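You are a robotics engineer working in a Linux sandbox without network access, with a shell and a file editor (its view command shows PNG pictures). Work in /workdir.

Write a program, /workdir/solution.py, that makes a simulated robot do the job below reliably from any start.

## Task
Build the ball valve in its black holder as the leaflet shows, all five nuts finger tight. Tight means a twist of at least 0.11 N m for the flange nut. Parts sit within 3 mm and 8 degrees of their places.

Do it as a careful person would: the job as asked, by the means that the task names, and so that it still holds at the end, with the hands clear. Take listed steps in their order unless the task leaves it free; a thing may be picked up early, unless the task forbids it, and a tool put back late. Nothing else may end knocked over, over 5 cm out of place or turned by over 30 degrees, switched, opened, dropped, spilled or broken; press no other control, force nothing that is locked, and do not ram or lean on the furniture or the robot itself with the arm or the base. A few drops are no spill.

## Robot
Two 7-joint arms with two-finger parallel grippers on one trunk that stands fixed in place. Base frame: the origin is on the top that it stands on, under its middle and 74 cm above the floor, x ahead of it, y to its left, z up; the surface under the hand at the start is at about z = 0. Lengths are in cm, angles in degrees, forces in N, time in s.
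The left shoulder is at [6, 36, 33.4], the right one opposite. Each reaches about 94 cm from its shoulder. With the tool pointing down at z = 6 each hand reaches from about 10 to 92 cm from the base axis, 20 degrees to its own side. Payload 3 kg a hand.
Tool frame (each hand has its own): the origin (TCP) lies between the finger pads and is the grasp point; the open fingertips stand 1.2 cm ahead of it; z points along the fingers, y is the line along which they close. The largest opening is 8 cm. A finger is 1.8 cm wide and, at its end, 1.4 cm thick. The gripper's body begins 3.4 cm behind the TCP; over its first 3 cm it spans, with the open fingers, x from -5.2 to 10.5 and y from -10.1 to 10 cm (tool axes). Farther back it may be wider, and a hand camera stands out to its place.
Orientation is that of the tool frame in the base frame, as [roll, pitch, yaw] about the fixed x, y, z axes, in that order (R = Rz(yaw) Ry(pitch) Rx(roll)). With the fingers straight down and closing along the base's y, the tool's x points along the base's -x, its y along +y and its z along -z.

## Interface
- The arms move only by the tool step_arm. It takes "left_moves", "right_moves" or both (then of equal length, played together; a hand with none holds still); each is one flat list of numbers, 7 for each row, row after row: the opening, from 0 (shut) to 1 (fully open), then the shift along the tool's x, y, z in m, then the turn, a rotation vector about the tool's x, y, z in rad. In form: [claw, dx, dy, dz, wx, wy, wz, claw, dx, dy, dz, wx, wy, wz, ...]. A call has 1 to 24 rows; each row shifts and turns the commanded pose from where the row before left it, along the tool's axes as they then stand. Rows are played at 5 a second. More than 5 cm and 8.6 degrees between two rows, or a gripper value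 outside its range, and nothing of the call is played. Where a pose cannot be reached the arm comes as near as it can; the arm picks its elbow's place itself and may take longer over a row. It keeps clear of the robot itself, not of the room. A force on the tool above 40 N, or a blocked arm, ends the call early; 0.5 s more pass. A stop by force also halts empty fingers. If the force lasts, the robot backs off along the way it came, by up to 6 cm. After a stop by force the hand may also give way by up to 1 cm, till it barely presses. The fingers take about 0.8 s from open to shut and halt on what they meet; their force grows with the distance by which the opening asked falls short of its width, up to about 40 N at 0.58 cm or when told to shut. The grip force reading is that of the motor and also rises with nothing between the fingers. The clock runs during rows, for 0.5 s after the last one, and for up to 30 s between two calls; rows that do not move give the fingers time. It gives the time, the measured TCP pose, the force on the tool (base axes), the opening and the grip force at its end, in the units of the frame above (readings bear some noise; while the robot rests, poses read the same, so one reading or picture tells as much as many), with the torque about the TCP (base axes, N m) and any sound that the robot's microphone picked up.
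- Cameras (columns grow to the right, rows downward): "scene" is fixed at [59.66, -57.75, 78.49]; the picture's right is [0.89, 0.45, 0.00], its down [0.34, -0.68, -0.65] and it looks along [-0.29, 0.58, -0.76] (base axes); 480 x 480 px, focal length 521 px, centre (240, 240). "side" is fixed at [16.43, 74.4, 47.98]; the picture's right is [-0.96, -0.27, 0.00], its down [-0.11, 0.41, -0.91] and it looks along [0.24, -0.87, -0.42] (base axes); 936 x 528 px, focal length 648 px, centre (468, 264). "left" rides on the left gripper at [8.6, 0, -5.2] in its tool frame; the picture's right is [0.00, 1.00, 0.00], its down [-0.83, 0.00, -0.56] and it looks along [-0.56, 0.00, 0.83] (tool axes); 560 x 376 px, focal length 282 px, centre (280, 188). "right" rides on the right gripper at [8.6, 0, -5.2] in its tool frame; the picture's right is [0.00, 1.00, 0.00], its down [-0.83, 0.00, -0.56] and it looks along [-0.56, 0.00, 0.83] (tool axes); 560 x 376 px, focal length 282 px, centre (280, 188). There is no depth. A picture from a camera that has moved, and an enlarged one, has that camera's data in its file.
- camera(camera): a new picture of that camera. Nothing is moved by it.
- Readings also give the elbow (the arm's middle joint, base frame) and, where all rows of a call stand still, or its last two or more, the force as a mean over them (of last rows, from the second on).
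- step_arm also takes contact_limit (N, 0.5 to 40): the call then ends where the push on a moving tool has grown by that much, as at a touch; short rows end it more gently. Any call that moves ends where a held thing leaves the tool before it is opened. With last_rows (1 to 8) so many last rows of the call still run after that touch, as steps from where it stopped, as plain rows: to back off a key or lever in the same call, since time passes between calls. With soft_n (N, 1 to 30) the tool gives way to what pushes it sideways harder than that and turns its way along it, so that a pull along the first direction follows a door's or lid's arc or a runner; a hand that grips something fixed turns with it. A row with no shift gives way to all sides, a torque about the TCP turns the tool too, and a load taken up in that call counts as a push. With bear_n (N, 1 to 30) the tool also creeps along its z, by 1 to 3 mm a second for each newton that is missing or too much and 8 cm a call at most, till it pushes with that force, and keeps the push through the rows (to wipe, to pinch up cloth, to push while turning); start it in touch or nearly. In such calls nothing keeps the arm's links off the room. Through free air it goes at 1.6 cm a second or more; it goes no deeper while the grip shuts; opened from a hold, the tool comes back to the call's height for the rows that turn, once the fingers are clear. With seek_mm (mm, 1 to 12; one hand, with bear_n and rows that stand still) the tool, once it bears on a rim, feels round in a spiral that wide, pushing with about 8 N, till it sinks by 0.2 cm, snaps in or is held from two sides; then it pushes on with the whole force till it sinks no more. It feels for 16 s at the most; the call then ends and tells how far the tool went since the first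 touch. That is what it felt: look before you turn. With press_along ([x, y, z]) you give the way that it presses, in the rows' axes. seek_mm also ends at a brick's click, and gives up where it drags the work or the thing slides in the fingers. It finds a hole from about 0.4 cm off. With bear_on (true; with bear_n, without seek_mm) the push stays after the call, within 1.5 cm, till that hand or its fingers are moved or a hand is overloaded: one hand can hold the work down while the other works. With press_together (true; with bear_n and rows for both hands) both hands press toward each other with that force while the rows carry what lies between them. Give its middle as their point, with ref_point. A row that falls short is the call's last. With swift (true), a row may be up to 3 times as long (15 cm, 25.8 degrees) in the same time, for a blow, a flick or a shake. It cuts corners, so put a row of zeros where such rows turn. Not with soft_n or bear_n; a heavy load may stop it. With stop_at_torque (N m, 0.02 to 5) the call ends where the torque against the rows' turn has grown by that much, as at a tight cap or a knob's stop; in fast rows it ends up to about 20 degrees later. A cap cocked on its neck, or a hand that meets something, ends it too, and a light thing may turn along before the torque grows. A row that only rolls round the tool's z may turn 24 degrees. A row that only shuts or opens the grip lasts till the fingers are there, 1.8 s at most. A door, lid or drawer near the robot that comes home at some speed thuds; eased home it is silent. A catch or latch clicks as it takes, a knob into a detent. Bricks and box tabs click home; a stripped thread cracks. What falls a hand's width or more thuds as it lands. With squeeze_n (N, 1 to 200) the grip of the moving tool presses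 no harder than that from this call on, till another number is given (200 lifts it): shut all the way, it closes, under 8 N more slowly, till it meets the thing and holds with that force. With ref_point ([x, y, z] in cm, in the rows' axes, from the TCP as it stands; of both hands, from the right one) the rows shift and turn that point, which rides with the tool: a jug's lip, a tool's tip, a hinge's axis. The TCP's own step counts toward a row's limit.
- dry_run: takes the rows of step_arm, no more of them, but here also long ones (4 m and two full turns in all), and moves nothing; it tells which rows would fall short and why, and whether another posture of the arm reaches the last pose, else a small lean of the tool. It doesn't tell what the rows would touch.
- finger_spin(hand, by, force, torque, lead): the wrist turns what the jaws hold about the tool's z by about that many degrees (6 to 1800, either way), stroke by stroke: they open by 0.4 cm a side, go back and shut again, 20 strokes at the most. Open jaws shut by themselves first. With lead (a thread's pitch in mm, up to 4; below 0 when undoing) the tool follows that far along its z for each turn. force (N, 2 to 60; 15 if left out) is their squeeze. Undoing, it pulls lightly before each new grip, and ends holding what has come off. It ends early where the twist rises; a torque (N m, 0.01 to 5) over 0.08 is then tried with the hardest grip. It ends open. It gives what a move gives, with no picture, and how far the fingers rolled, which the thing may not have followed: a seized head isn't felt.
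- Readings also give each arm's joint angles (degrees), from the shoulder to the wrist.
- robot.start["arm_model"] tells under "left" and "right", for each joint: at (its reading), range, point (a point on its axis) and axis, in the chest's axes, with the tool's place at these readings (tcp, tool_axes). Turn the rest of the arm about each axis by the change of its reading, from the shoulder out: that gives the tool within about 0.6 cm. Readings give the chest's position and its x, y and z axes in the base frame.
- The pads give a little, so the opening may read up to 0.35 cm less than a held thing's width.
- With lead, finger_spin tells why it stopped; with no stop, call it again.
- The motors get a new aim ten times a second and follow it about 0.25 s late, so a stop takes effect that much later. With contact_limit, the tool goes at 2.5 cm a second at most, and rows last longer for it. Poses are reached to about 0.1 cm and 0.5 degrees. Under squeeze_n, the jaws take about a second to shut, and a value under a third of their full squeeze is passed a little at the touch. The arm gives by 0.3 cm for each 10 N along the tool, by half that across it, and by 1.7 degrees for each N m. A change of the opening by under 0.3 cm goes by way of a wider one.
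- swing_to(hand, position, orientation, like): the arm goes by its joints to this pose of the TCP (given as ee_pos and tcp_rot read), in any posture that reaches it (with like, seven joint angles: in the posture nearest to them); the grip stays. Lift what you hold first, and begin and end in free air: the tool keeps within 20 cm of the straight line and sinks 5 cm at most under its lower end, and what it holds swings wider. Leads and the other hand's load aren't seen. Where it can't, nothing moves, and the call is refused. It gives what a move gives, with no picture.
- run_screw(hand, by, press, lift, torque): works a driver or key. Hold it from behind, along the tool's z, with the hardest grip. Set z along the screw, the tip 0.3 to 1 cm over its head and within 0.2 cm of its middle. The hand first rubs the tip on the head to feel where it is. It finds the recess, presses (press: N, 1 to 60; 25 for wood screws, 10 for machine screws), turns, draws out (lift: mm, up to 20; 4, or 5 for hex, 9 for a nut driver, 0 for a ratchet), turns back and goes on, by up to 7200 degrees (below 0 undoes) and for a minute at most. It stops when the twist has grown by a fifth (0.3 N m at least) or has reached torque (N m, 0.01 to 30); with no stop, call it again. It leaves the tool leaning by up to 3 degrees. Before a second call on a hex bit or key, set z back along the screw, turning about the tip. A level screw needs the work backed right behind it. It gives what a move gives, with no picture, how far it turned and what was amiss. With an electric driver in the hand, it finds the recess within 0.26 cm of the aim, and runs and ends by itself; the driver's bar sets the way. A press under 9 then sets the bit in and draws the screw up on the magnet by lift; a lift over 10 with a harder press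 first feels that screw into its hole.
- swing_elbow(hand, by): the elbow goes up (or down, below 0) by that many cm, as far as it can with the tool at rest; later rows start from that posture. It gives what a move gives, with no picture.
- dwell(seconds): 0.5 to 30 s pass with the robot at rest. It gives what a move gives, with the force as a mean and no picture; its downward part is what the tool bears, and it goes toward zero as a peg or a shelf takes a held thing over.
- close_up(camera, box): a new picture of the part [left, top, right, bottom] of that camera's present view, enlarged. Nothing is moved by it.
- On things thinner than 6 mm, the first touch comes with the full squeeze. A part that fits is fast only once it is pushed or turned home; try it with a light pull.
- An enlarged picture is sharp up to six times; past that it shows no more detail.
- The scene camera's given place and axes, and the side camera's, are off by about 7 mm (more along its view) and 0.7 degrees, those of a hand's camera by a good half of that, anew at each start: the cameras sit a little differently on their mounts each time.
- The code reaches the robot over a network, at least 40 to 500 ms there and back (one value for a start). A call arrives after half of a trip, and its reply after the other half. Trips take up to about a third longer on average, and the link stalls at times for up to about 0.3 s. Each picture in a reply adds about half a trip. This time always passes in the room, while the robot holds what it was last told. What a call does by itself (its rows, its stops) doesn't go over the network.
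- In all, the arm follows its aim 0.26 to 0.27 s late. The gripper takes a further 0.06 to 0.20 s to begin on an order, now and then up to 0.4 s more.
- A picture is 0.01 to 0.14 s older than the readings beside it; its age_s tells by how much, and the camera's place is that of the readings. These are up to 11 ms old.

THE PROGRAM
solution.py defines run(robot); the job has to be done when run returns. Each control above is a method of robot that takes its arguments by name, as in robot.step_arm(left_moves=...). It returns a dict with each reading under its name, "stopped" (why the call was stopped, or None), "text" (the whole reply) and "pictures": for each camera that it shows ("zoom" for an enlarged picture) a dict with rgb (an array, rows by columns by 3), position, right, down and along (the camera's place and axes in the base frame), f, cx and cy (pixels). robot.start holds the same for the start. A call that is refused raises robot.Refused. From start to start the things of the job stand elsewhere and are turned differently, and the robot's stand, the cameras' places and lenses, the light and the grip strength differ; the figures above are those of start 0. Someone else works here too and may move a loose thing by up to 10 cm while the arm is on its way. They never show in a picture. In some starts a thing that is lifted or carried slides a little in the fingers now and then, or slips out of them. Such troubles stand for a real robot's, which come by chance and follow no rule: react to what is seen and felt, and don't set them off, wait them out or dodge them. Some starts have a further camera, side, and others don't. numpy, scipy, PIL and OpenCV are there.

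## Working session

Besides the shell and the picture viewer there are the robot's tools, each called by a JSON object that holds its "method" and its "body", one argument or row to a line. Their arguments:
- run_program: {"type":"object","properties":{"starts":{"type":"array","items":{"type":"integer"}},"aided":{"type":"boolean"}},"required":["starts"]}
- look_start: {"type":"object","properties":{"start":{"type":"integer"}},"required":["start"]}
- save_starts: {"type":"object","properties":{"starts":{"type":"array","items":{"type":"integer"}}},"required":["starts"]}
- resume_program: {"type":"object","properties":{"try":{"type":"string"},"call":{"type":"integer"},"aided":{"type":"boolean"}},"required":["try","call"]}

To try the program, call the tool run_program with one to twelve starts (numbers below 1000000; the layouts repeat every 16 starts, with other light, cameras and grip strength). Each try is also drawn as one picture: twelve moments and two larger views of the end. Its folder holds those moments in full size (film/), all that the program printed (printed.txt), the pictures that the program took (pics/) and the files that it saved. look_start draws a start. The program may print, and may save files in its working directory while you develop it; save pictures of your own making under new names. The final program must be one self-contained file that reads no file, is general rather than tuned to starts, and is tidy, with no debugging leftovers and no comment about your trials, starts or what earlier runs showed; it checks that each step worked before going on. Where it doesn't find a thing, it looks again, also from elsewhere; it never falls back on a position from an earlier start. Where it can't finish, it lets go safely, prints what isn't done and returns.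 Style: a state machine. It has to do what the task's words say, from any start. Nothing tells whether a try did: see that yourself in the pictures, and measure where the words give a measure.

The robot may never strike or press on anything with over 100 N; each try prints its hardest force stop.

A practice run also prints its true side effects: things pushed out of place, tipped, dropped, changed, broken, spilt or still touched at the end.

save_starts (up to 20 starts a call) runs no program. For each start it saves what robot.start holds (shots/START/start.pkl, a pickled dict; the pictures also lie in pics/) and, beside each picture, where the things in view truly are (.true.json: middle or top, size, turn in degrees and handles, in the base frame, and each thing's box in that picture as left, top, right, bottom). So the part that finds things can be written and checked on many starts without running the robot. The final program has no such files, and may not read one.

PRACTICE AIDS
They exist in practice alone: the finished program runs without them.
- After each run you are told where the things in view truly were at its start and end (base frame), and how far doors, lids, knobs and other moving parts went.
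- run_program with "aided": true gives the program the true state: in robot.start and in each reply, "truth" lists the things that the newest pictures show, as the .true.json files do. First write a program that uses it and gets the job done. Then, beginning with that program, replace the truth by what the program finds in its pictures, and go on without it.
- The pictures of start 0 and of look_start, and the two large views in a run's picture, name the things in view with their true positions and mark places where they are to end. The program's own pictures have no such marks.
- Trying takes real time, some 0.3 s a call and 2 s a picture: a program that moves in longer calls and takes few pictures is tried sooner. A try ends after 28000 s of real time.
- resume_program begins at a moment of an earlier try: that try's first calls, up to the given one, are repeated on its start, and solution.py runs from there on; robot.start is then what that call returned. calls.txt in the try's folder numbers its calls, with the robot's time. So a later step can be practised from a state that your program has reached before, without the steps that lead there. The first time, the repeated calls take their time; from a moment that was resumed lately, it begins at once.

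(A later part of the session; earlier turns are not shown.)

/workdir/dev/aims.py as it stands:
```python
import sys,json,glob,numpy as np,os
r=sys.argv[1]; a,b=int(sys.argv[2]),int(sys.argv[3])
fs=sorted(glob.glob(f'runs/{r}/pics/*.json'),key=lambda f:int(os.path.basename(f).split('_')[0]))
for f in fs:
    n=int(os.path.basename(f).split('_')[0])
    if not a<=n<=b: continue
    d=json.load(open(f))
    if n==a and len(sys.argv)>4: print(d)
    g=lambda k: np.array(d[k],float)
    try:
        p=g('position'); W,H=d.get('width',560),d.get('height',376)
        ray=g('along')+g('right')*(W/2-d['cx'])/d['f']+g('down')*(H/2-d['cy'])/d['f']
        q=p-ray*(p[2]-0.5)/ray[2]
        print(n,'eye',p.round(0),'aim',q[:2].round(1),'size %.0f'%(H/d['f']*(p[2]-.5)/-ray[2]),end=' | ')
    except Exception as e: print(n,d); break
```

```bash
cd /workdir; cat dev/off.py; cat dev/plan4.py; ls runs/033_start124 | head -80; ls runs/036_start252 runs/036_start252/pics | tail -60; cat src/g_terrain.py
```

```text
# offline access to checkpoints: exec this, then job,state=ck(run,name)
exec(open('/workdir/dev/vis.py').read())
import io,os,traceback
DEV=dict(calls=0,n=0)
def log(*a): print(*a)
_s=open('/workdir/dev/e4.py').read(); exec(_s[:_s.index('def truths(')])
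class _R:
    class Refused(Exception): pass
def ck(run,name):
    f=sorted(glob.glob(f'/workdir/runs/{run}/ck{name}*.pkl'))[0]
    return load_ck(f,_R())
def lw(run,i,job=None):
    v=lv(run,i); v.masked[:]=0; v.blockers.append((Shape(finger_blocks(v.raw['opening']),5.0),v.raw['tool']))
    return job.bench.blocked(v) if job else v
exec(open('/workdir/dev/plan2.py').read().split("if __name__")[0])
C=pickle.load(open('dev/cal012.pkl','rb'))
KK={'seat':SEAT,'ball':BALL,'thrust':THRUST_WASHER,'gasket':GASKET,'bonnet':BONNET,'nut':NUT,'ring':PACKING_RING,'bush':BUSH,'lever':LEVER,'steel':STEEL_WASHER}
def real(s):
    j=setup(s); b=j.bench; M,H=C[s]; tr=pickle.load(open(f'runs/012_start{s}/truth.pkl','rb'))
    for k,t in enumerate(tr):
        F=sorted(glob.glob(f'runs/012_start{s}/part_*_{k}_?.pkl'))
        if len(F)<2 or not t['tilt']: continue
        V=[load(f) for f in F]
        for v in V: v.pose=v.reported@M[v.raw['hand']]; v.blockers=[(RACKS,H)]
        K=KK[F[0].split('_')[-3]]; sp=min([x for x in b.spots if x.kind is K],key=lambda x:np.linalg.norm(x.point-t['centre']))
        p=sp.point if not(K is BALL and t['tilt']>50) else np.array(t['centre'])+[-3.4,0,0]
        sp.guesses={K:locate(K,V,p,1.,b.ground)}; sp.point=sp.pose[:3,3]
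    return j
def walk(j,s):
    b=j.bench; out=[]; t0=time.time(); b.calibrated=True
    while j.todo:
        K=j.kind; sp=[x for x in b.spots if x.kind is K]
        if K is LEVER: O=squaring_options(b,j.ball); O or out.append('square %d %s'%(len(O),O and '%.1f lift %.2f'%(O[0].cost,O[0].lift)))
        if sp:
            j.spot=sp=sp[0]; chain=[]
            for it in range(4):
                t1=time.time(); P=[]
                for n,(P,onward) in enumerate(j.ways_to_pick(sp.pose,b.terrain(sp))):
                    if P: break
                if not P: chain.append('NONE %s'%apply(inverse(b.holder),sp.point).round()); break
                p=P[0]
                if n or it or tilt_of(sp.pose)>2 or p.cost>2.5: chain.append('t%d w%d %d/%.1f%s l%d bite%.1f %.0fs'%(tilt_of(sp.pose),n,len(P),p.cost,p.arm.name[0],angle_between(p.tool[:3,2],-Z),p.grip.bite(p.held),time.time()-t1))
                if onward==j.carry: break
                T=b.terrain(sp); j.arm,j.grip,j.held=p.arm,p.grip,p.held; t2=time.time(); O=next((o for o in j.ways_to_lay(T) if o),[]); j.held=None; chain.append('(%.0fs)'%(time.time()-t2))
                if not O: chain.append('NOPLACE'); break
                Q=O[0].part; chain.append('>t%d drop%.1f at%s'%(tilt_of(Q),O[0].lift,apply(inverse(b.holder),Q[:3,3])[:2].round()))
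                if 5<tilt_of(Q)<40: Q=align(Q[:3,2],Z)@frame(rotation=Q[:3,:3]); Q=shift(*O[0].part[:2,3],K.lowest(O[0].part)-K.lowest(Q))@Q
                sp.guesses={K:(Q,1.)}; sp.point=Q[:3,3]
            if chain: out.append(K.name[:4]+' '+' '.join(chain))
            b.spots.remove(sp)
        j.placed=j.goal(0)
        if K is NUT and j.step.on_stem:
            O=steadying_options(b,b.holder@lever_place(0,3.5)); O or out.append('steady '+str([(o.arm.name[0],int(round(angle_between(o.tool[:3,2],-Z))*np.sign(o.tool[2,0])),int(o.arm.chain.margin(o.joints)),round(o.grip.width,1)) for o in O[:2]]))
        if K is NUT:
            O=spin_options(b,shift(z=.8)@j.placed,j.placed)
            if not O or O[0].cost>2.3: out.append('spin %d %s'%(len(O),O and round(O[0].cost,1)))
        j.tick_off()
    print(s,'%.0fs'%(time.time()-t0),' | '.join(out))
if __name__=='__main__':
    for s in [int(a) for a in sys.argv[1:]]: walk(real(s) if s in C else setup(s),s)
calls.txt
ck0000_orient.pkl
ck0049_survey.pkl
ck0086_find.pkl
ck0090_pick.pkl
ck0104_carry.pkl
ck0108_insert.pkl
ck0118_check.pkl
ck0122_find.pkl
ck0127_pick.pkl
ck0138_carry.pkl
ck0142_insert.pkl
ck0151_check.pkl
ck0155_find.pkl
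ck0162_pick.pkl
ck0173_carry.pkl
ck0177_insert.pkl
ck0182_check.pkl
ck0186_find.pkl
ck0191_pick.pkl
ck0205_carry.pkl
ck0209_insert.pkl
ck0215_check.pkl
ck0219_find.pkl
ck0226_pick.pkl
ck0240_carry.pkl
ck0244_insert.pkl
ck0248_check.pkl
ck0252_find.pkl
ck0257_pick.pkl
ck0268_carry.pkl
ck0272_insert.pkl
ck0286_check.pkl
ck0290_find.pkl
ck0295_pick.pkl
ck0306_carry.pkl
ck0310_insert.pkl
ck0315_check.pkl
ck0319_screw.pkl
ck0368_find.pkl
ck0373_pick.pkl
ck0387_carry.pkl
ck0409_find.pkl
ck0413_pick.pkl
ck0424_carry.pkl
ck0428_insert.pkl
ck0432_check.pkl
ck0436_screw.pkl
ck0485_find.pkl
ck0490_pick.pkl
ck0506_carry.pkl
ck0510_insert.pkl
ck0515_check.pkl
ck0519_screw.pkl
ck0572_find.pkl
ck0577_pick.pkl
ck0591_carry.pkl
ck0595_insert.pkl
ck0599_check.pkl
ck0603_screw.pkl
ck0650_go_round.pkl
ck0667_go_round.pkl
ck0684_go_round.pkl
ck0703_find.pkl
ck0708_pick.pkl
ck0719_carry.pkl
ck0723_insert.pkl
ck0729_check.pkl
ck0733_find.pkl
ck0738_pick.pkl
ck0745_find.pkl
ck0750_pick.pkl
ck0763_carry.pkl
ck0768_insert.pkl
ck0774_check.pkl
ck0781_square_up.pkl
ck0791_find.pkl
ck0796_pick.pkl
ck0807_carry.pkl
ck0811_insert.pkl
850_zoom.json
850_zoom.png
851_zoom.json
851_zoom.png
858_zoom.json
858_zoom.png
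860_zoom.json
860_zoom.png
863_zoom.json
863_zoom.png
865_zoom.json
865_zoom.png
879_zoom.json
879_zoom.png
882_zoom.json
882_zoom.png
884_zoom.json
884_zoom.png
887_zoom.json
887_zoom.png
898_zoom.json
898_zoom.png
901_zoom.json
901_zoom.png
911_zoom.json
911_zoom.png
914_zoom.json
914_zoom.png
925_zoom.json
925_zoom.png
928_zoom.json
928_zoom.png
938_zoom.json
938_zoom.png
941_zoom.json
941_zoom.png
951_zoom.json
951_zoom.png
954_zoom.json
954_zoom.png
964_zoom.json
964_zoom.png
967_zoom.json
967_zoom.png
978_zoom.json
978_zoom.png
981_zoom.json
981_zoom.png
983_zoom.json
983_zoom.png
986_zoom.json
986_zoom.png
988_zoom.json
988_zoom.png
991_zoom.json
991_zoom.png
993_zoom.json
993_zoom.png
996_zoom.json
996_zoom.png
# ---------------------------------------------------------------- keeping clear


def block_points(slab, spacing):
    """Points on a block's front face and along its edges, or all round a cylinder."""
    if slab.outline.radius:
        heights = np.linspace(slab.low, slab.high, 4)
        return np.array([[*xy, z] for xy in slab.outline.sample(spacing)[0] for z in heights])
    low, high = slab.hull().min(0), slab.hull().max(0)
    points = np.array(list(itertools.product(*(np.linspace(a, b, int(np.ceil((b - a) / spacing)) + 1)
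                                               for a, b in zip(low, high)))))
    faces = (np.isclose(points, low) | np.isclose(points, high)).sum(1)
    return points[(faces >= 2) | np.isclose(points[:, 2], high[2])]


FINGER_POINTS = np.vstack([block_points(slab, spacing) for slab, spacing in zip(finger_blocks(0.002), (0.3, 0.5, 0.6) * 2)])
BODY_POINTS = np.vstack([block_points(slab, spacing)
                         for slab, spacing in zip(HAND_BLOCKS, (0.6, 1.0, 0.8, 0.8, 0.8, 2.0, 2.5))])


def finger_points(opening):
    return FINGER_POINTS + np.outer(np.sign(FINGER_POINTS[:, 1]) * opening / 2, Y)


class Terrain:
    """Height maps of everything on the table, each grown sideways by one of the margins."""

    MARGINS = (0.1, 0.3, 0.8)
    CORNER, CELLS, CELL = np.array([-30.0, -105.0]), (1350, 2100), 0.1

    def __init__(self, bodies):
        self.maps = np.zeros((len(self.MARGINS), *self.CELLS), np.float32)
        hulls = [apply(pose, slab.hull()) for shape, pose in bodies for slab in shape.solids]
        for hull in sorted(hulls, key=lambda points: points[:, 2].max()):
            cells = (hull[:, :2] - self.CORNER)[:, ::-1] / self.CELL - 0.5
            polygon = cv2.convexHull(np.round(cells * 16).astype(np.int32))
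            for heights, margin in zip(self.maps, self.MARGINS):
                cv2.fillConvexPoly(heights, polygon, hull[:, 2].max(), shift=4)
                cv2.polylines(heights, [polygon], True, hull[:, 2].max(), round(2 * margin / self.CELL) - 1, shift=4)

    def height(self, points, level=0):
        cells = ((np.asarray(points)[..., :2] - self.CORNER) / self.CELL).astype(np.int32)
        return self.maps[level, np.clip(cells[..., 0], 0, self.CELLS[0] - 1), np.clip(cells[..., 1], 0, self.CELLS[1] - 1)]

    def gaps(self, poses, points):
        """For each pose and margin, how far the lowest of the points stays above what is under it."""
        placed = points @ poses[:, :3, :3].transpose(0, 2, 1) + poses[:, None, :3, 3]
        return np.stack([(placed[..., 2] - self.height(placed, level)).min(1) for level in range(len(self.MARGINS))], axis=1)

    def hand_gaps(self, poses, *openings):
        fingers = np.vstack([finger_points(opening) for opening in openings])
        return np.minimum(self.gaps(poses, fingers), self.gaps(poses, BODY_POINTS) - 0.15)

    def in_sight(self, point, eye):
        ray = point + np.outer(np.arange(3.0, np.linalg.norm(eye - point), 0.5), unit(eye - point))
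        return bool((ray[:, 2] > self.height(ray, 2)).all())
```

```bash
cd /workdir; sed -n 330,608p src/l_job.py
```

```text
    # ------------------------------------------------------------ places

    @property
    def ball(self):
        return self.bench.built[BALL.shape][0]

    def stem_yaw(self):
        return wrap(yaw_of(self.ball) - yaw_of(self.bench.holder), 180)

    def goal(self, height):
        """The pose that the part should have at this height above its place."""
        holder, step = self.bench.holder, self.step
        pose = shift(z=height) @ holder @ step.place
        if not step.on_stem:
            return pose
        along = min(step.kind.lowest(pose), STEM_TOP) - self.ball[2, 3]
        lean = (apply(self.ball, along * Z) - holder[:3, 3]) * [1, 1, 0]
        return frame(lean * (np.clip((height - 2.5) / 2, 0, 1) if step.kind is BONNET else 1)) @ pose

    def goals(self):
        return Goals(self.goal(0) @ np.array(self.kind.twins), np.zeros(len(self.kind.twins)), self.step.release)

    def tool(self, height):
        return self.goal(height) @ self.twin @ inverse(self.held)

    def height(self, part):
        return (apply(part, self.kind.focus) - apply(self.goal(0), self.kind.focus))[2]

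    def is_in(self):
        limit = self.step.release + 0.15
        if self.kind is STEEL_WASHER:  # caught on the stem's tip, it tips in the fingers and so lets them sink some way
            limit = min(limit, max(self.placing.lift + 0.25, 0.7))
        return self.height(self.arm.pose @ self.held) < limit

    def ways_to_pick(self, part, terrain):
        """Lists of ways to pick the part, each with the state that follows; firm grips come first."""
        bench, kind = self.bench, self.kind
        poses = part @ np.array(kind.twins)
        rests = functools.cache(lambda: bench.resting_places(kind, part, bench.arms_for(part[:3, 3])[0], terrain))
        for fine, least_bite in ((False, 0.6), (True, 0.6), (False, 0.35)):
            grips = grips_of(kind, fine)
            yield plan(bench, [grip for grip in grips if grip.exact], poses, least_bite, self.goals(), terrain), self.carry
            yield plan(bench, grips, poses, least_bite, rests(), terrain), self.put_down

    def prospect(self, part, terrain):
        """How hard it would be to take the part from this pose."""
        return next((k + options[0].cost for k, (options, _) in enumerate(self.ways_to_pick(part, terrain)) if options), 20)

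    def ways_to_lay(self, terrain):
        """Lists of ways to lay the held part down.  On its side, it matters how it can be taken from there."""
        def cost(option):
            return option.cost + (self.prospect(option.part, terrain) if tilt_of(option.part) > 60 else 0)

        for anyhow in (False, True):
            rests = self.bench.resting_places(self.kind, self.arm.pose @ self.held, self.arm, terrain, anyhow)
            options = place_options(self.grip, self.held, rests, terrain)
            options = diverse(reachable(self.arm, cheapest(options, 150), 6), 6)
            yield sorted(options, key=cost) if options and tilt_of(options[0].part) > 60 else options

    # ------------------------------------------------------------ moves

    def approach(self, options, *points):
        """Go to hover over the first of the options that an arm really reaches."""
        for option in options:
            self.bench.use(option.arm, option.tool[:3, 3], *points)
            self.arm, self.grip = option.arm, option.grip
            if self.arm.get_above(option.raised, option.joints):
                self.arm.claw = min(option.opening, WIDE_OPEN)
                if not self.arm.move(shift(z=HOVER) @ option.raised):
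                    return option
        return None

    def close_on(self, reach, part):
        arm = self.arm
        tool = shift(z=reach.lift) @ part @ inverse(reach.part) @ reach.tool
        arm.sink_to(tool)
        if arm.pose[2, 3] > tool[2, 3] + 0.3:
            raise Trouble("the fingers met something")
        if reach.grip.thin and reach.lift:  # the tips have to brush what the part lies on, so they close slowly
            arm.move(shift(z=-0.15) @ arm.aim)
            arm.set_opening(0, squeeze=6)
        arm.set_opening(0)
        if abs(arm.opening - reach.grip.width + 0.1) > 0.3:
            arm.set_opening(reach.opening)
            raise Trouble("the grip missed")
        self.held = reach.grip.centred(inverse(arm.pose) @ part)

    def haul(self, *poses, **options):
        """Move with the part in hand."""
        stopped = self.arm.move(*poses, **options)
        self.check_grip()
        return stopped

    def straighten(self):
        """Set a part that sits askew on the valve square to its place, and take it off."""
        part, self.placed = self.arm.pose @ self.held, None
        self.twin = min(self.kind.twins, key=lambda twin: angle_of(inverse(self.goal(0) @ twin) @ part))
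        height = self.height(part) + self.kind.reach * np.sin(np.radians(tilt_of(part)))
        if tilt_of(part) > 30:  # it merely hangs on the top of a stud or of the stem
            self.draw_off(frame(unit(part[:3, 2] + Z) * 2) @ self.arm.aim)
        else:
            self.draw_off(self.tool(height + 0.1), self.tool(height + 2))

    def draw_off(self, *poses):
        """Lift the part from the valve.  The housing lies loose in its holder, so a part that jams is let go."""
        if self.haul(*poses, step=0.3, turn_step=2, contact_limit=7):
            self.arm.move(shift(z=-0.4) @ self.arm.aim, step=0.15, contact_limit=10)
            self.placed = self.arm.pose @ self.held
            self.let_go(self.grip.width + 0.8)
            raise Trouble("it jams")

    def check_grip(self):
        if self.arm.opening < 0.3:
            part = self.arm.pose @ self.held
            self.let_go(self.grip.width + 0.8)
            if np.linalg.norm((part - self.goal(0))[:2, 3]) < 3:  # it may have fallen into its place
                self.placed, self.wiped = part, False
            else:
                self.bench.survey_round(part[:3, 3], self.kind)
            raise Trouble("it slipped out")

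    def bring(self, options, rise, terrain):
        """Carry the part to hover over the first of the options in reach, by a low way if any of them has one."""
        for low, option in itertools.product((True, False), options):
            hover = rise @ option.tool
            self.bench.use(self.arm, hover[:3, 3])
            if low:
                ways = self.low_ways(hover, option.joints, terrain)
                way = next((way for way in ways[:3] if self.arm.can_move(*way, option.raised)), None)
                arrived = way and not self.haul(*way)
            else:
                arrived = self.arm.get_above(option.raised, option.joints)
                self.check_grip()
            if arrived and not self.haul(hover):
                return option
        return None

    def low_ways(self, goal, joints, terrain):
        """Ways to above the goal that are no higher than they have to be, the lowest first.  Some first step aside."""
        arm, chain, ways = self.arm, self.arm.chain, []
        load = apply(self.held, np.vstack([self.kind.shape.hull, self.kind.shape.rims[0]]))
        asides = np.array([frame(12 * heading) @ arm.aim for heading in headings(8)])
        postures, reached = chain.solve(asides, np.tile(arm.joints, (len(asides), 1)))
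        end = chain.solve(goal[None], joints[None])[0][0]
        for via, count in [(arm.joints, 0)] + [(posture, 16) for posture in postures[reached]]:
            way = chain.forward(np.vstack([np.linspace(arm.joints, via, count, False), np.linspace(via, end, 61)]))[0]
            way[0], way[-1] = arm.aim, goal
            floors = way[:, 2, 3, None] - np.minimum(terrain.hand_gaps(way, self.grip.width), terrain.gaps(way, load))
            tight = (floors[:, 2] > CRUISE) | (np.arange(len(way)) < min(count, 3))
            leeway = max(2, 0.4 * self.kind.reach)  # long parts may swing
            needed = ndimage.maximum_filter1d(np.where(tight, floors[:, 0], floors[:, 2]) + leeway, 9)
            needed[0], needed[-1] = max(needed[0], way[0, 2, 3]), max(needed[-1], goal[2, 3])
            heights = np.maximum.accumulate(needed)
            if heights[-1] < CRUISE + 5:
                ways.append((heights[-1] + heights.mean() + count / 4, list(map(at_height, way[::4], heights[::4]))))
        return [way for _, way in sorted(ways, key=lambda entry: entry[0])]

    def let_go(self, opening):
        self.arm.set_opening(opening)
        self.held = None

    def lower_and_release(self):
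        gap = self.bench.terrain().gaps(self.arm.aim[None], apply(self.held, self.kind.shape.hull))[0, 0]
        self.arm.move(shift(z=0.2 - gap) @ self.arm.aim, step=0.25, contact_limit=4)
        self.let_go(self.grip.width + 1)

    def withdraw(self):
        for arm in sorted(self.bench.arms, key=lambda arm: arm is not self.bench.active):
            if arm.parked is None:
                arm.park(arm.base + 50 * X)

    def swivel(self, degrees):
        """Turn the hand about the stem."""
        holder = self.bench.holder
        turns = [holder @ turn(Z, part) @ inverse(holder) for part in np.linspace(0, degrees, 2 + int(abs(degrees) / 4))]
        if self.arm.move(*[change @ self.arm.aim for change in turns[1:]], step=0.7, turn_step=4):
            raise Trouble("the stem does not turn")

    def fork_lever(self, yaw):
        """Set the fingers loosely round the lever's end, which must stay free to rise, and turn it along the pipe."""
        bench = self.bench
        reach = self.approach(steadying_options(bench, bench.holder @ lever_place(yaw, SAGS[1])))
        if reach is None:
            raise Trouble("the lever cannot be held")
        self.arm.steadying = True
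        if self.arm.sink_to(reach.tool):
            raise Trouble("the fingers met the lever")
        self.arm.set_opening(reach.grip.width + 0.25)
        self.swivel(LEVER_YAW - yaw)
        bench.built[LEVER.shape] = [bench.holder @ lever_place(LEVER_YAW, SAGS[1])]
        bench.chart()

    def free_lever(self):
        for arm in self.bench.arms:
            if arm.steadying:
                self.bench.use(arm, arm.pose[:3, 3])
                arm.set_opening(arm.claw + 2)
                arm.steadying = False
                self.bench.chart()
                arm.move(shift(z=HOVER) @ arm.aim, step=1.5)

    def fasten(self, nut, home):
        reach = self.approach(spin_options(self.bench, nut, home))
        if reach is None:
            raise Trouble("the fingers cannot get at the nut")
        spanner = Spanner(self.bench, reach, nut)
        spanner.fasten()
        return spanner

    # ------------------------------------------------------------ measuring

    def measure_held(self):
        """See whether the part has slid or tipped between the fingers; follow it and say so if it has."""
        kind, tool = self.kind, self.arm.pose
        before = tool @ self.held
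        view = self.bench.close_view(self.arm, apply(before, kind.focus) - 0.4 * Z, min(2 * kind.reach + 3, 12))
        after = slid(kind, before, apply(before, self.grip.centre), tool[:3, 1], view)
        if kind is BALL:  # its cup hides which way its bore runs
            worths = [best_fit(kind, [after @ turn(Z, yaw)], [view], (0.05, 0.05, 0.05, 1, 1, 3))[1] for yaw in (0, 90)]
            after = after @ turn(Z, 90) if worths[1] > max(worths[0] + 0.04, 0.7) else after
        if after is before or apply(inverse(tool) @ after, kind.shape.hull)[:, 2].min() > FINGERTIP:
            return False
        self.held = inverse(tool) @ after
        if support(kind.shape, after, [view], 0.06) < 0.7 * kind.clarity:
            raise Trouble("it has shifted in the fingers")
        return True

    def measure_stem(self, views):
        """Follow the ball, which is free to turn and to lean a little."""
        bench = self.bench
        if BALL.shape in bench.built:
            load = [] if self.held is None else [(self.kind.shape, self.arm.pose @ self.held)]
            upright = bench.holder @ shift(z=4) @ turn(Z, self.stem_yaw())
            spread = (0.03, 0.03, 0.02, 1.5, 1.5, 0 if self.squared else 3 if BONNET.shape in bench.built else 15)
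            clear = [view.without(BALL.shape, load) for view in views]
            bench.built[BALL.shape] = [fit(BALL.shape, self.ball, clear, spread, (0.2, 0.12, 0.07, 0.05, 0.04), upright)]

    def measure_lever(self):
        """Look at the lever on the stem and return its turn from the pipe."""
        bench, views = self.bench, []
        middle = apply(bench.holder @ lever_place(), -2 * X)
        for arm in [bench.active] * 2 + [bench.other(bench.active)] * 2:
            if view := bench.look(arm, middle, 17, views):
                views.append(bench.blocked(view).without(LEVER.shape))
            if len(views) > 1:
                poses = [bench.holder @ lever_place(yaw, sag) for yaw in np.arange(-45, 46, 1.5) for sag in SAGS]
                found = [pose for _, pose in search(LEVER.shape, poses, views, grid(0, 1), LEVER.grain)[:3]]
                lever, worth = best_fit(LEVER, found, views, (0.1, 0.15, 0.15, 1, 2, 1))
                if worth > 0.7:
                    bench.built[LEVER.shape] = [lever]
                    return yaw_of(inverse(bench.holder) @ lever)
        raise Trouble("the lever is not to be seen")

    def seek_placed(self, views):
        """The pose of the part that has been let go, at home unless it is plainly higher, and its merit."""
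        kind, goal = self.kind, self.goal(0)
        poses = [goal @ turn(Z, yaw) for yaw in (range(0, 60, 10) if kind is NUT else [0])]
        if kind is LEVER:
            poses = [goal @ inverse(lever_place()) @ lever_place(yaw, sag) for yaw in range(-9, 10, 3) for sag in SAGS]
        offsets = grid(0.1, 0.1, np.arange(0, self.step.entry + 0.5, 0.1))
        low, high = ([pose for _, pose in search(kind.shape, poses, views, each, kind.grain)[:2]]
                     for each in (grid(0, 1), offsets))
        home = best_fit(kind, low, views, (0.05, 0.05, 0.04, 1, 1, 3))
        elsewhere = best_fit(kind, high, views, (0.05, 0.05, 0.15, 3, 3, 6))
        best = elsewhere if elsewhere[1] > home[1] + 0.08 else home
        if best[1] < 0.75 and len(views) > 2:
            yaws = (0, 20, 40) if kind is NUT else (0,)
            askew = [goal @ frame(kind.focus) @ turn(axis, tilt) @ turn(Z, yaw) @ shift(*-np.array(kind.focus))
                     for tilt in (7, 14, 21, 28, 38, 50) for axis in headings(12) for yaw in yaws]
            found = [pose for band in np.array_split(np.arange(0.2, self.step.entry + 1, 0.2), 4)
                     for _, pose in search(kind.shape, askew, views, grid(0.4, 0.2, band), 1.5 * kind.grain)[:3]]
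            tipped = best_fit(kind, found, views, (0.2, 0.2, 0.2, 5, 5, 6))
            best = tipped if tipped[1] > max(best[1] + 0.15, 0.75) else best
        return best


def run(robot):
    Job(robot).run()
```

```bash
cd /workdir; cat src/i_bench.py; grep -n -i "bush\|reached" runs/033_start124/printed.txt | cut -c1-260 | head -40; tail -130 runs/036_start252/calls.txt | cut -c1-140 | head -70
```

```text
# ---------------------------------------------------------------- what is known of the bench


class Trouble(Exception):
    """Something did not go as it should; weight is how many setbacks that counts as."""

    def __init__(self, message, weight=1):
        super().__init__(message)
        self.weight = weight


@dataclass
class Goals:
    """Poses to which a part may be brought, what each costs, and from how high above them it may be let go."""
    poses: np.ndarray
    costs: np.ndarray
    drop: float


class Bench:
    """Where things stand, and the looking that finds it out."""

    WALL = Shape([block((-150, 150), (47, 60), (0, 200))], 50.0)

    def __init__(self, robot, wanted):
        readings = {**robot.start, "lenses": robot.start["pictures"]}
        self.arms = [Arm(robot, name, readings) for name in ("left", "right")]
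        self.active = None
        self.holder = self.leaflet = self.room = self.ground = None
        self.calibrated = False
        self.wanted = wanted  # the kind of each part that is still loose
        self.built = {}  # the poses of the parts that are in place, by their shapes
        self.spots = []
        self.blanks = []  # spots that turned out to be nothing
        self.chart()

    def bulky(self):
        bodies = [(TRUNK, np.eye(4))] + [(ARM_FOOT, frame(arm.base)) for arm in self.arms]
        bodies += [(Shape(HAND_BLOCKS + finger_blocks(arm.opening), 5.0), arm.pose) for arm in self.arms if arm.steadying]
        return bodies + ([] if self.leaflet is None else [(LEAFLET_STAND, self.leaflet)])

    def fixed(self):
        return [] if self.holder is None else [(shape, self.holder) for shape in (HOLDER, TRAYS, RACKS, PEGS)]

    def scenery(self):
        return self.bulky() + self.fixed() + ([] if self.holder is None else [(self.WALL, self.holder)])

    def assembly(self):
        return [(shape, pose) for shape, poses in self.built.items() for pose in poses]

    def chart(self):
        self.room = Terrain(self.scenery() + self.assembly())
        levels = [(shape, self.holder) for shape in (TRAYS, SHOULDERS, LEDGES) if self.holder is not None]
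        self.ground = Terrain(levels + [(Shape(BONNET.shape.slabs[:1]), pose) for pose in self.built.get(BONNET.shape, [])])
        for arm in self.arms:
            arm.room = self.room

    def terrain(self, without=None):
        """Everything on the table but one spot or one built part's shape."""
        berths = [(TRUNK_BERTH, np.eye(4))] + [(ARM_BERTH, frame(arm.base)) for arm in self.arms]
        return Terrain(self.scenery() + berths + [body for body in self.assembly() if body[0] is not without]
                       + [spot.body for spot in self.spots if spot is not without])

    def blocked(self, view):
        """The view, knowing what may stand in its way."""
        view.blockers += [(RACKS, self.holder), (HOLDER, self.holder)] + self.assembly()
        return view

    def close_view(self, arm, point, size):
        return self.blocked(arm.picture(point, size))

    def other(self, arm):
        return self.arms[1 - self.arms.index(arm)]

    def use(self, arm, *points):
        """Get the other arm out of the way of work at these points."""
        other = self.other(arm)
        other.park(min(points, key=lambda point: np.linalg.norm(point - other.base)))
        self.active = arm

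    def awkwardness(self, arm, point):
        return 0.02 * abs(np.linalg.norm(point - arm.base) - 47) + 0.28 * (arm is not self.active)

    def arms_for(self, point):
        """Both arms, the better placed one first."""
        return sorted(self.arms, key=lambda arm: self.awkwardness(arm, point))

    def look(self, arm, point, size, unlike=(), pitches=(0, 16, 32), height=CRUISE):
        """A view of the point from a high place, from another side than the earlier views, or None."""
        poses = np.array([aimed(pointing(arm.bearing(point) + yaw, pitch), point, height)
                          for yaw in range(-180, 180, 30) for pitch in pitches])
        eyes = (poses @ CAMERA)[:, :3, 3]
        joints, margins = arm.postures(poses)
        usable = (margins > 3) & (self.room.hand_gaps(poses, WIDE_OPEN)[:, 2] > 2)
        costs = np.abs(joints - arm.joints).max(1) + 3 * np.array([not self.room.in_sight(point, eye) for eye in eyes])
        costs += 0.03 * (pitches[-1] - np.tile(pitches, 12)) * (size > 20)
        for view in unlike:
            costs += 0.12 * np.maximum(42 - np.array([angle_between(eye - point, view.eye - point) for eye in eyes]), 0)
        for k in [k for k in np.argsort(costs) if usable[k]][:4]:
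            self.use(arm, point)
            if arm.travel(poses[k], joints[k]):
                return self.masked(arm.picture(point, size) if size < 70 else arm.picture())
        return None

    def masked(self, view):
        for shape, pose in self.bulky():
            view.mask(shape.solids, pose)
        return view

    def find_fixtures(self):
        """Find the holder, the trays and the leaflet, and calibrate both hand cameras on the holder."""
        for point in np.array([[34, 0, 0], [34, 25, 0], [34, -25, 0], [50, 0, 0], [25, 0, 0]], float):
            arm = self.arms_for(point)[0]
            view = self.look(arm, point, 70, pitches=(32,), height=43)
            self.holder = find_holder(view) if view else None
            if self.holder is not None:
                break
        else:
            raise Trouble("the holder is not to be seen")
        self.chart()
        views = []
        for x in (0, -15, 15, 0):
            views += filter(None, [self.look(arm, apply(self.holder, [x, 17, 3]), 70, views, (16, 32), 43)])
            self.leaflet = find_leaflet(views, self.holder) if views else None
            if self.leaflet is not None:
                break
        else:
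            raise Trouble("the leaflet is not to be seen")
        self.chart()
        self.calibrate()

    def calibrate(self):
        middle = apply(self.holder, [0, 0, 4])
        views, offsets = {}, []
        for arm in sorted(self.arms, key=lambda arm: arm is not self.active):
            self.use(arm, middle)
            views[arm] = []
            for yaw, pitch, height, aside in ((0, 30, CRUISE, 17), (0, 30, CRUISE, -17), (-80, 5, CRUISE, 0),
                                              (80, 5, CRUISE, 0), (70, 15, 15, 0), (0, 5, 15, 0), (-70, 15, 15, 0)):
                yaws = arm.bearing(middle) + yaw + np.array([0, -20, 20, -40, 40])
                choices = np.array([aimed(pointing(each, pitch), middle, height) @ shift(y=aside) for each in yaws])
                high = np.array([at_height(pose, CRUISE) for pose in choices])
                joints, margins = arm.postures(np.concatenate([high, choices]))
                usable = (margins.reshape(2, -1).min(0) > 3) & (self.room.hand_gaps(choices, WIDE_OPEN)[:, 2] > 2)
                for k in np.flatnonzero(usable)[:2]:
                    if arm.travel(high[k], joints[k]) and (height == CRUISE or not arm.move(choices[k])):
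                        views[arm].append(arm.picture(middle, 17))
                        offsets.append(views[arm][-1].reported[:3, 3] - (arm.pose @ CAMERA)[:3, 3])
                        break
        offset = np.median(offsets, axis=0)
        for view in itertools.chain(*views.values()):
            view.reported = shift(*-offset) @ view.reported
        mounts, self.holder = calibrate(views, self.holder)
        for arm in self.arms:
            arm.mount, arm.camera_offset = mounts[arm], arm.camera_offset + offset
            if len(views[arm]) < 4 or support(HOLDER_MARKS, self.holder, views[arm], 0.06) < 0.5:
                raise Trouble(f"the {arm.name} camera could not be calibrated")
        self.calibrated = True
        self.chart()

    def sweep(self, points):
        """Views from above that between them show these points of the table."""
        points = points[Terrain(self.bulky() + [(HOLDER, self.holder)]).height(points, 2) < 1]
        views, tries = [], np.zeros(len(points))
        while len(points):
            nearer = np.argmin([np.linalg.norm(points - arm.base, axis=1) for arm in self.arms], axis=0)
            own = (nearer == self.arms.index(self.active)) ^ (tries == 1)
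            arm = self.active = self.active if own.any() else self.other(self.active)
            pool = points[own] if own.any() else points
            near = np.linalg.norm(pool[:, None] - pool, axis=2) < 15
            group = pool[near[np.argmax(near.sum(1))]]
            middle = group[np.argmin(np.linalg.norm(group - group.mean(0), axis=1))]
            view = self.look(arm, middle, 29, height=CRUISE + 4)
            tries[np.linalg.norm(points - middle, axis=1) < 8] += 1
            left = tries < 3
            if view:
                view.mask(HOLDER.solids, self.holder)
                views.append(view)
                left &= ~view.shows(points, 20)
            points, tries = points[left], tries[left]
        return views

    def survey(self, area, kinds=KINDS):
        """Note what lies on the part of the table that these points cover."""
        area = area[apply(inverse(self.holder), area)[:, 1] < 39]
        views = self.sweep(area)
        for view in views:
            view.mask(LEAFLET_STAND.solids, self.leaflet, 8)
            for shape, pose in [(RACKS, self.holder)] + self.assembly():
                view.mask(shape.solids, pose, 2)
        self.spots = [spot for spot in self.spots if np.linalg.norm(area - spot.point, axis=1).min() > 4]
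        for kind, (x, y) in zip((SEAT, SEAT, BALL), (*SEAT_RACKS, BALL_CUP)):  # these places are worth a close look
            pose = self.holder @ shift(x, y, 0.8 - kind.lowest(UPRIGHT))
            if kind in self.wanted and np.linalg.norm(area - pose[:3, 3], axis=1).min() <= 4:
                self.spots.append(Spot(pose[:3, 3], {kind: (pose, 0.8)}))
                for view in views if kind is SEAT else ():
                    view.mask(kind.shape.solids, pose, 2)
        wanted = [kind for kind in kinds if kind in self.wanted]
        pegs = apply(self.holder, PEGS.rims[0])
        for spot in find_spots(views, area, self.spots + self.blanks, wanted, self.ground):
            if np.linalg.norm((pegs - spot.point)[:, :2], axis=1).min() < 1:  # a bare peg looks like a small part
                spot.guesses = {kind: (pose, max(worth - 0.15, 0)) for kind, (pose, worth) in spot.guesses.items()}
            self.spots.append(spot)

    def survey_round(self, point, kind):
        """Look for a part that was last known to be at or above the point."""
        self.survey(point * [1, 1, 0] + grid(16, 2.5))
        if np.linalg.norm((point - self.holder[:3, 3])[:2]) < 20:
            self.survey_valve(kind)

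    def survey_valve(self, kind):
        """Look from all round for a small part that has fallen on the valve, on its holder or close beside that."""
        middle, views, found = apply(self.holder, 3 * Z), [], []
        for arm in self.arms_for(middle) if kind.reach < 3 else ():
            while len(views) < 4 and (view := self.look(arm, middle, 24, views)):
                views.append(self.blocked(view))
        tiles = itertools.product(np.arange(-11, 12, 2.2), np.arange(-7.7, 8, 2.2), [0])
        offsets = grid(1.6, 2 * kind.grain)
        for point in apply(self.holder, list(tiles)) if views else ():
            levels = self.ground.height(point + offsets)
            for level in np.unique(levels):
                poses = [shift(*point[:2], level - kind.lowest(rest)) @ rest for rest in kind.rests]
                ranked = search(kind.shape, poses, views, offsets[levels == level], 1.5 * kind.grain)
                found += [entry for entry in ranked[:3] if self.has_room(kind, entry[1])][:1]
        fits = [best_fit(kind, [pose], views, (0.2, 0.2, 0.2, 12, 12, 12))
                for _, pose in sorted(found, key=lambda entry: -entry[0])[:25]]
        for pose, worth in sorted(fits, key=lambda entry: -entry[1])[:3]:
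            known = any(spot.kind and spot.covers(pose[:3, 3], 0.3) for spot in self.spots)
            if worth > 0.65 and self.has_room(kind, pose) and not known:
                self.spots.append(Spot(pose[:3, 3], {kind: (pose, worth)}))

    def table(self, margin=0.0):
        """Points that cover the part of the table where things lie."""
        spans = (np.arange(low - margin, high + margin, 2.5) for low, high in ((-45, 54), (-30, 29)))
        return apply(self.holder, list(itertools.product(*spans, [0])))

    def examine(self, spot, kind):
        """Look closely at a spot to learn what lies there, and just how."""
        earlier, known = spot.guesses[kind]
        point, size = earlier[:3, 3], 2 * kind.reach + 5
        kinds = [each for each in spot.guesses if each is kind or each in self.wanted and spot.merit(each) > 0.6]
        views = []
        for arm in self.arms_for(point):
            while len(views) < 3 and (view := self.look(arm, point, size, views)):
                views.append(self.blocked(view))
                if len(views) > 1:
                    spot.guesses = {each: locate(each, views, point, 1.5, self.ground, earlier if each is kind else None)
                                    for each in kinds}
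                    if not 0.6 < spot.merit(kind) < 0.95:
                        break
            if len(views) > 1:
                break
        spot.views = views
        expected = known > 0.95 and spot.kind is kind and distance(spot.pose, earlier) < 0.4
        if len(views) < 2 or not self.plausible(spot, expected):
            self.spots.remove(spot)
            self.blanks.append(Spot(point, {kind: (frame(point), 0.0)}))
            return False
        found = spot.kind
        spot.guesses = {found: (settled(found, spot.pose, views, self.ground), spot.merit(found))}
        spot.point = spot.pose[:3, 3]
        self.spots = [other for other in self.spots if other.views or not spot.covers(other.pose[:3, 3], 0.5)]
        return found is kind

    def plausible(self, spot, expected):
        """Whether the close views bear out a part at the spot, which is not merely a feature of the fixtures."""
        kind = spot.kind
        if kind is None or not expected and spot.merit(kind) < (0.8 if kind.reach < 4 else 0.74):
            return False
        return kind.reach > 3 or self.has_room(kind, spot.pose)

    def has_room(self, kind, pose):
        """Whether a part could be in this pose without standing inside a peg or the valve."""
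        rims = apply(pose, kind.shape.rims[0, ::2])
        bodies = [(PEGS, self.holder, 0.2), (HOLDER, self.holder, 0.4)] + [(*body, 0.3) for body in self.assembly()]
        twice = any(distance(pose, built) < 0.7 for built in self.built.get(kind.shape, []))
        return not twice and all(shape.depth(apply(inverse(at), rims)).max() < slack for shape, at, slack in bodies)

    def find(self, kind, passed=()):
        """A part of this kind, freshly examined.  Where one has gone from its spot, it is sought round there."""
        def urgency(spot):
            return spot.promise(kind) + 0.03 * max(15 - np.linalg.norm(spot.point - under_lever), 0) * (kind is NUT)

        self.blanks, under_lever = [], apply(self.holder, 8 * X)  # a nut there is out of reach once the lever is on
        for margin in (None, 0, 10, 22):
            if margin is not None:
                self.survey(self.table(margin))
            if margin == 0:
                self.survey_valve(kind)
            for _ in range(8):
                spots = [spot for spot in self.spots if spot.promise(kind) > 0.3 and spot not in passed]
                if not spots:
                    break
                spot = max(spots, key=urgency)
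                sure = spot.kind is kind and spot.merit(kind) > 0.85
                if self.examine(spot, kind):
                    if self.wanted.count(kind) == 1:
                        self.forget(kind, spot)
                    return spot
                if sure and spot not in self.spots:
                    self.survey_round(spot.point, kind)
        raise Trouble(f"no {kind.name} is to be seen", weight=4)

    def resting_places(self, kind, part, arm, terrain, anyhow=False):
        """Goals on three open stretches of the table, for a part that now has this pose.

        Upright is best; a part on its side should point at the arm.  anyhow: it is let go as it hangs.
        """
        points = self.table()
        under = terrain.height(points[:, None] + grid(min(kind.reach, 7.5) + 2.5, 0.7), 2)
        crowding = (terrain.height(points[:, None] + grid(22, 3)) > 5).mean(1)
        cramped = 0.2 * np.maximum(25 - points[:, 0], 0)  # between the trunk and the arms' feet
        costs = 8 * crowding + cramped + [self.awkwardness(arm, point) for point in points]
        costs += 0.1 * np.maximum(np.linalg.norm(points - arm.base, axis=1) - 60, 0)
        costs += 0.015 * np.linalg.norm(points - part[:3, 3], axis=1)
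        costs += 100 * ((np.ptp(under, axis=1) > 0.1) | (under.max(1) > 1))
        rests = [rest for rest in kind.stable if tilt_of(rest) < 105]
        if kind in (NUT, PACKING_RING, BUSH):  # these drop upright from a slant
            rests += spun([turn(Y, tilt) @ turn(Z, 30) for tilt in (18, 30)], 20)
        if kind in (LEVER, GASKET):
            rests += spun([turn(X, roll) for roll in either_way(22 if kind is LEVER else 9)], 20)
        if anyhow:
            rests = spun([frame(rotation=part[:3, :3])], 15)
        poses, worths = [], []
        for _ in range(3):
            k = np.argmin(costs)
            for rest in rests:
                poses.append(shift(*points[k, :2], under[k].max() - kind.lowest(rest)) @ rest)
                astray = angle_between(rest[:3, 2], arm.base - points[k]) / 90
                worths.append(cramped[k] + tilt_of(rest) / 50 + (3 + astray) * (tilt_of(rest) > 60))
            costs += 50 * (np.linalg.norm(points - points[k], axis=1) < 15)
        poses = (np.array(poses)[:, None] @ np.array(kind.twins)).reshape(-1, 4, 4)
        return Goals(poses, np.repeat(worths, len(kind.twins)), 3 if anyhow else 0.3 if kind in (BALL, SEAT) else 0.7)

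    def forget(self, kind, but):
        """No other spot can be of this kind."""
        for spot in self.spots:
            if spot is not but:
                spot.guesses.pop(kind, None)
        self.spots = [spot for spot in self.spots if spot.guesses]


def aimed(attitude, point, height):
    """The tool pose of this attitude and height whose camera looks at the point."""
    camera = attitude @ CAMERA
    away = (height + camera[2, 3] - point[2]) / camera[2, 2]
    return frame(point + away * camera[:3, 2] - camera[:3, 3]) @ attitude


2:gland bush: it cannot be reached
779 1557.8 s close_up
780 1559.1 s step_arm
781 1560.8 s step_arm
782 1562.2 s step_arm
783 1563.7 s step_arm
784 1566.4 s step_arm
785 1567.3 s step_arm
786 1567.6 s close_up
787 1568.4 s dry_run
788 1572.3 s step_arm
789 1573.3 s step_arm
790 1573.5 s close_up
791 1574.1 s close_up
792 1575.5 s step_arm
793 1576.7 s step_arm
794 1582.2 s step_arm
795 1584.1 s step_arm
796 1585.7 s step_arm
797 1586.9 s step_arm
798 1587.1 s close_up
799 1588.5 s step_arm
800 1588.7 s close_up
801 1590.2 s step_arm
802 1592.7 s swing_to
803 1592.9 s close_up
804 1596.2 s swing_to
805 1596.4 s close_up
806 1605.2 s swing_to
807 1609.5 s swing_to
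808 1611.7 s swing_to
809 1612.9 s swing_to
810 1616.2 s swing_to
811 1617.6 s swing_to
812 1618.5 s swing_to
813 1623.2 s swing_to
814 1623.4 s close_up
815 1626.0 s swing_to
816 1628.0 s swing_to
817 1628.2 s close_up
818 1635.0 s swing_to
819 1635.2 s close_up
820 1638.4 s swing_to
821 1639.9 s swing_to
822 1640.1 s close_up
823 1646.5 s swing_to
824 1649.4 s swing_to
825 1650.7 s swing_to
826 1652.1 s swing_to
827 1653.0 s swing_to
828 1659.1 s swing_to
829 1659.3 s close_up
830 1662.0 s swing_to
831 1663.9 s swing_to
832 1664.1 s close_up
833 1672.9 s swing_to
834 1673.9 s swing_to
835 1675.3 s swing_to
836 1676.2 s swing_to
837 1682.0 s swing_to
838 1682.2 s close_up
839 1684.9 s swing_to
840 1686.8 s swing_to
841 1686.9 s close_up
842 1695.6 s swing_to
843 1696.7 s swing_to
844 1698.1 s swing_to
845 1699.0 s swing_to
846 1704.5 s swing_to
847 1704.7 s close_up
848 1707.3 s swing_to
```

```bash
cd /workdir; cat src/h_arm.py; python3 dev/aims.py 036_start252 798 850 | cut -c1-220; python3 dev/aims.py 033_start124 733 765 | cut -c1-220
```

```text
# ---------------------------------------------------------------- the arms

CRUISE = 33.0  # the height from which a hand may swing freely over the leaflet
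WIDE_OPEN = 8.0
DOWN = turn(Y, 180)
FOLDED, ERECT = (-45, 0, 100, 0, 125, 0), (0, 0, 55, 0, 125, 0)  # joints two to seven


def pointing(yaw, pitch=0.0):
    """Fingers down, the camera looking toward yaw; a positive pitch steepens its view."""
    return turn(Z, yaw) @ turn(Y, pitch) @ DOWN


def at_height(pose, z):
    return shift(z=z - pose[2, 3]) @ pose


class Arm:
    """One arm with its gripper and camera.  Both arms share the readings."""

    def __init__(self, robot, name, readings):
        self.robot, self.name, self.readings = robot, name, readings
        chest = frame(readings["chest position"], np.transpose(readings["chest axes"]))
        self.chain = Chain(readings["arm_model"][name], chest)
        self.base = self.chain.points[0] * [1, 1, 0]
        self.mount = np.eye(4)
        self.camera_offset = np.zeros(3)
        self.aim = self.pose
        self.claw = WIDE_OPEN
        self.parked = None
        self.room = None
        self.steadying = False

    @property
    def pose(self):
        rotation = Rotation.from_euler("xyz", self.readings[f"{self.name}_tcp_rot"], degrees=True)
        return frame(self.readings[f"{self.name}_ee_pos"], rotation.as_matrix())

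    @property
    def joints(self):
        return np.radians(self.readings[f"{self.name}_joint angles"])

    @property
    def opening(self):
        return self.readings[f"{self.name}_opening"]

    def bearing(self, point):
        return np.degrees(np.arctan2(*(point - self.base)[1::-1]))

    def postures(self, poses):
        """A roomy elbow-up posture for each pose, and its degrees to the nearest joint limit (-1: out of reach)."""
        elbows = np.repeat([0.0, 40.0, -40.0], len(poses))
        goals = np.tile(poses, (3, 1, 1))
        joints, reached = self.chain.solve(goals, self.chain.seeds(goals, elbows), 30, 0.1)
        margins = np.where(reached, self.chain.margin(joints), -1).reshape(3, -1)
        best = np.argmax(np.minimum(margins, 8) - [[0], [0.5], [0.5]], axis=0)
        each = np.arange(len(poses))
        return joints.reshape(3, -1, 7)[best, each], margins[best, each]

    def rolls(self, degrees, sink):
        """Quick rows that roll the tool about its own axis and shift it along that."""
        count = int(np.ceil(abs(degrees) / 23.5))
        return [[self.claw / WIDE_OPEN, 0, 0, sink / 100 / count, 0, 0, np.radians(degrees) / count]] * count

    def rows(self, poses, step, turn_step=8.0):
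        rows, last = [], self.aim
        for pose in poses:
            count = int(np.ceil(max(distance(last, pose) / step, angle_of(inverse(last) @ pose) / turn_step, 1e-3)))
            path = [between(last, pose, k / count) for k in range(count + 1)]
            for a, b in zip(path, path[1:]):
                change = inverse(a) @ b
                rows.append([self.claw / WIDE_OPEN, *(change[:3, 3] / 100), *rotvec(change)])
            last = pose
        return rows

    def play(self, rows, **options):
        """Play rows and return why they were stopped, if they were."""
        stopped = None
        for first in range(0, len(rows), 24):
            batch = np.array(rows[first:first + 24], float)
            reply = self.robot.step_arm(**{f"{self.name}_moves": batch.ravel().tolist()}, **options)
            self.readings.update(reply)
            self.parked, stopped = None, reply["stopped"]
            for row in batch:
                self.aim = self.aim @ frame(100 * row[1:4], Rotation.from_rotvec(row[4:]).as_matrix())
            astray = distance(self.aim, self.pose) > 0.8 or angle_of(inverse(self.aim) @ self.pose) > 5
            if stopped or astray or "out of reach" in reply["text"]:
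                self.aim = self.pose
                return stopped or "out of reach"
        return stopped

    def move(self, *poses, step=4.0, turn_step=8.0, **options):
        return self.play(self.rows(poses, step, turn_step), **options)

    def home_in(self, *poses, **options):
        """A move whose first stretch makes up for how far the tool now stands from its aim."""
        lag = self.aim @ inverse(self.pose)
        return self.move(*[lag @ pose for pose in poses], **options)

    def sink_to(self, pose):
        """Come down to the pose in the plane of the pads, ever more gently, unless something is in the way."""
        up = unit(Z - pose[2, 1] * pose[:3, 1])
        return self.move(frame(1.6 * up) @ pose, step=1.5) \
            or self.move(frame(0.45 * up) @ pose, step=0.25, contact_limit=4) \
            or self.home_in(pose, step=0.15, contact_limit=4)

    def feel_in(self):
        """Bear down lightly and feel round till what is held sinks in."""
        self.play(self.pause(2), bear_n=6, seek_mm=3, press_along=(-self.aim[2, :3]).tolist())
        self.aim = self.pose

    def can_move(self, *poses):
        rows = np.array(self.rows(poses, 1e3, 1e3))
        return "fall short" not in self.robot.dry_run(**{f"{self.name}_moves": rows.ravel().tolist()})["text"]

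    def pause(self, count=1):
        """Rows that stand still, so that the fingers can move."""
        return [[self.claw / WIDE_OPEN, 0, 0, 0, 0, 0, 0]] * count

    def set_opening(self, opening, squeeze=200):
        self.claw = min(opening, WIDE_OPEN)
        return self.play(self.pause(2), squeeze_n=squeeze)

    def rise(self, height=CRUISE):
        if self.aim[2, 3] < height - 1 and self.move(at_height(self.aim, height)):
            self.move(at_height(self.aim, height))

    def swing(self, pose, joints):
        """Go by the joints, by way of more open air if the room is in the way, and say whether it got there."""
        ends = np.array([self.pose, pose])
        ends[:, :3, 3] += 15 * unit(self.base * [1, 0.5, 0] + [32, 0, 42] - ends[:, :3, 3])
        detours = self.chain.solve(ends, np.array([self.joints, joints]))[0]
        for route in ([], detours[1:], detours[:1], detours):
            stops = [self.joints, *route, joints]
            way = np.vstack([np.linspace(a, b, 16)[2:] for a, b in zip(stops, stops[1:])])
            if self.room.hand_gaps(self.chain.forward(way)[0], WIDE_OPEN)[:, 2].min() >= 0:
                return all(self.leap(self.chain.forward(via[None])[0][0], via) for via in route) and self.leap(pose, joints)
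        return False

    def leap(self, pose, joints):
        angles = Rotation.from_matrix(pose[:3, :3]).as_euler("xyz", degrees=True)
        try:
            reply = self.robot.swing_to(hand=self.name, position=pose[:3, 3].tolist(), orientation=angles.tolist(),
                                        like=np.degrees(joints).tolist())
        except self.robot.Refused:
            return False
        self.readings.update(reply)
        arrived = not reply["stopped"] and distance(pose, self.pose) < 0.6
        self.aim, self.parked = pose if arrived else self.pose, None
        return arrived

    def stand(self, posture, heading):
        joints = np.radians([np.clip(heading, -155, 155) * self.chain.axes[0, 2], *posture])
        return self.swing(self.chain.forward(joints[None])[0][0], joints)

    def travel(self, pose, joints):
        """Rise and swing to a high pose, if need be by way of the folded posture."""
        self.rise()
        if self.swing(pose, joints):
            return True
        if not all(self.stand(FOLDED, self.bearing(at[:3, 3])) for at in (self.aim, pose)):
            return False
        return self.swing(pose, joints)

    def get_above(self, tool, joints):
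        """Travel to a high pose from which the tool can sink straight to this pose, and say whether it can."""
        for height in (CRUISE, CRUISE - 6, CRUISE - 12):
            high = at_height(tool, max(height, tool[2, 3] + 6))
            (posture,), (reached,) = self.chain.solve(high[None], joints[None])
            if reached and self.chain.margin(posture) > 2:
                return self.travel(high, posture) and self.can_move(tool)
        return False

    def park(self, away_from):
        """Fold up; if the other arm is to work close by, turn away from there as well."""
        side = np.sign(self.base[1])
        near = np.linalg.norm((away_from - self.base)[:2]) < 38
        wanted = side * (np.clip(side * self.bearing(2 * self.base - away_from) % 360, 90, 150) if near else 15)
        if self.steadying or self.parked is not None and (not near or abs(wanted - self.parked) < 15):
            return
        if self.parked is None:
            self.rise()
            self.stand(FOLDED, self.bearing(self.aim[:3, 3]))
        if self.stand(FOLDED, wanted):
            if near:
                self.stand(ERECT, wanted)
            self.parked = wanted

    def picture(self, point=None, size=None):
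        """A view from the hand's camera, enlarged round the point so that it is size cm high."""
        if point is None:
            reply = self.robot.camera(camera=self.name)
        else:
            lens = self.readings["lenses"][self.name]
            local = apply(inverse(self.pose @ CAMERA @ self.mount), point)
            whole = np.array(lens["rgb"].shape[1::-1])
            box = whole * np.clip(size * lens["f"] / local[2] / whole[1], 1 / 6, 1)
            corner = np.clip(local[:2] / local[2] * lens["f"] + whole / 2 - box / 2, 0, whole - box)
            reply = self.robot.close_up(camera=self.name, box=np.r_[corner, corner + box].round().astype(int).tolist())
        picture, = reply["pictures"].values()
        view = View({**picture, "position": picture["position"] - self.camera_offset}, self.mount)
        view.blockers.append((Shape(finger_blocks(self.opening), 5.0), self.pose))
        return view


798 eye [51. -5. 38.] aim [30. 10.] size 17 | 800 eye [26. -9. 38.] aim [40.1 12.3] size 17 | 802 eye [21. 17. 38.] aim [42.3  2.2] size 17 | 806 eye [28.  1. 20.] aim [43.6 10.5] size 8 | 814 eye [29.  2. 21.] aim [50.7
734 eye [26. 14. 14.] aim [42.3  5. ] size 8 | 738 eye [28. 15. 14.] aim [40.8  3.4] size 8 | 742 eye [28. 16. 14.] aim [40.7  3.4] size 8 | 753 eye [36. -6. 14.] aim [32.2 15.3] size 11 | 757 eye [32. -6. 14.] aim [37.6
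```

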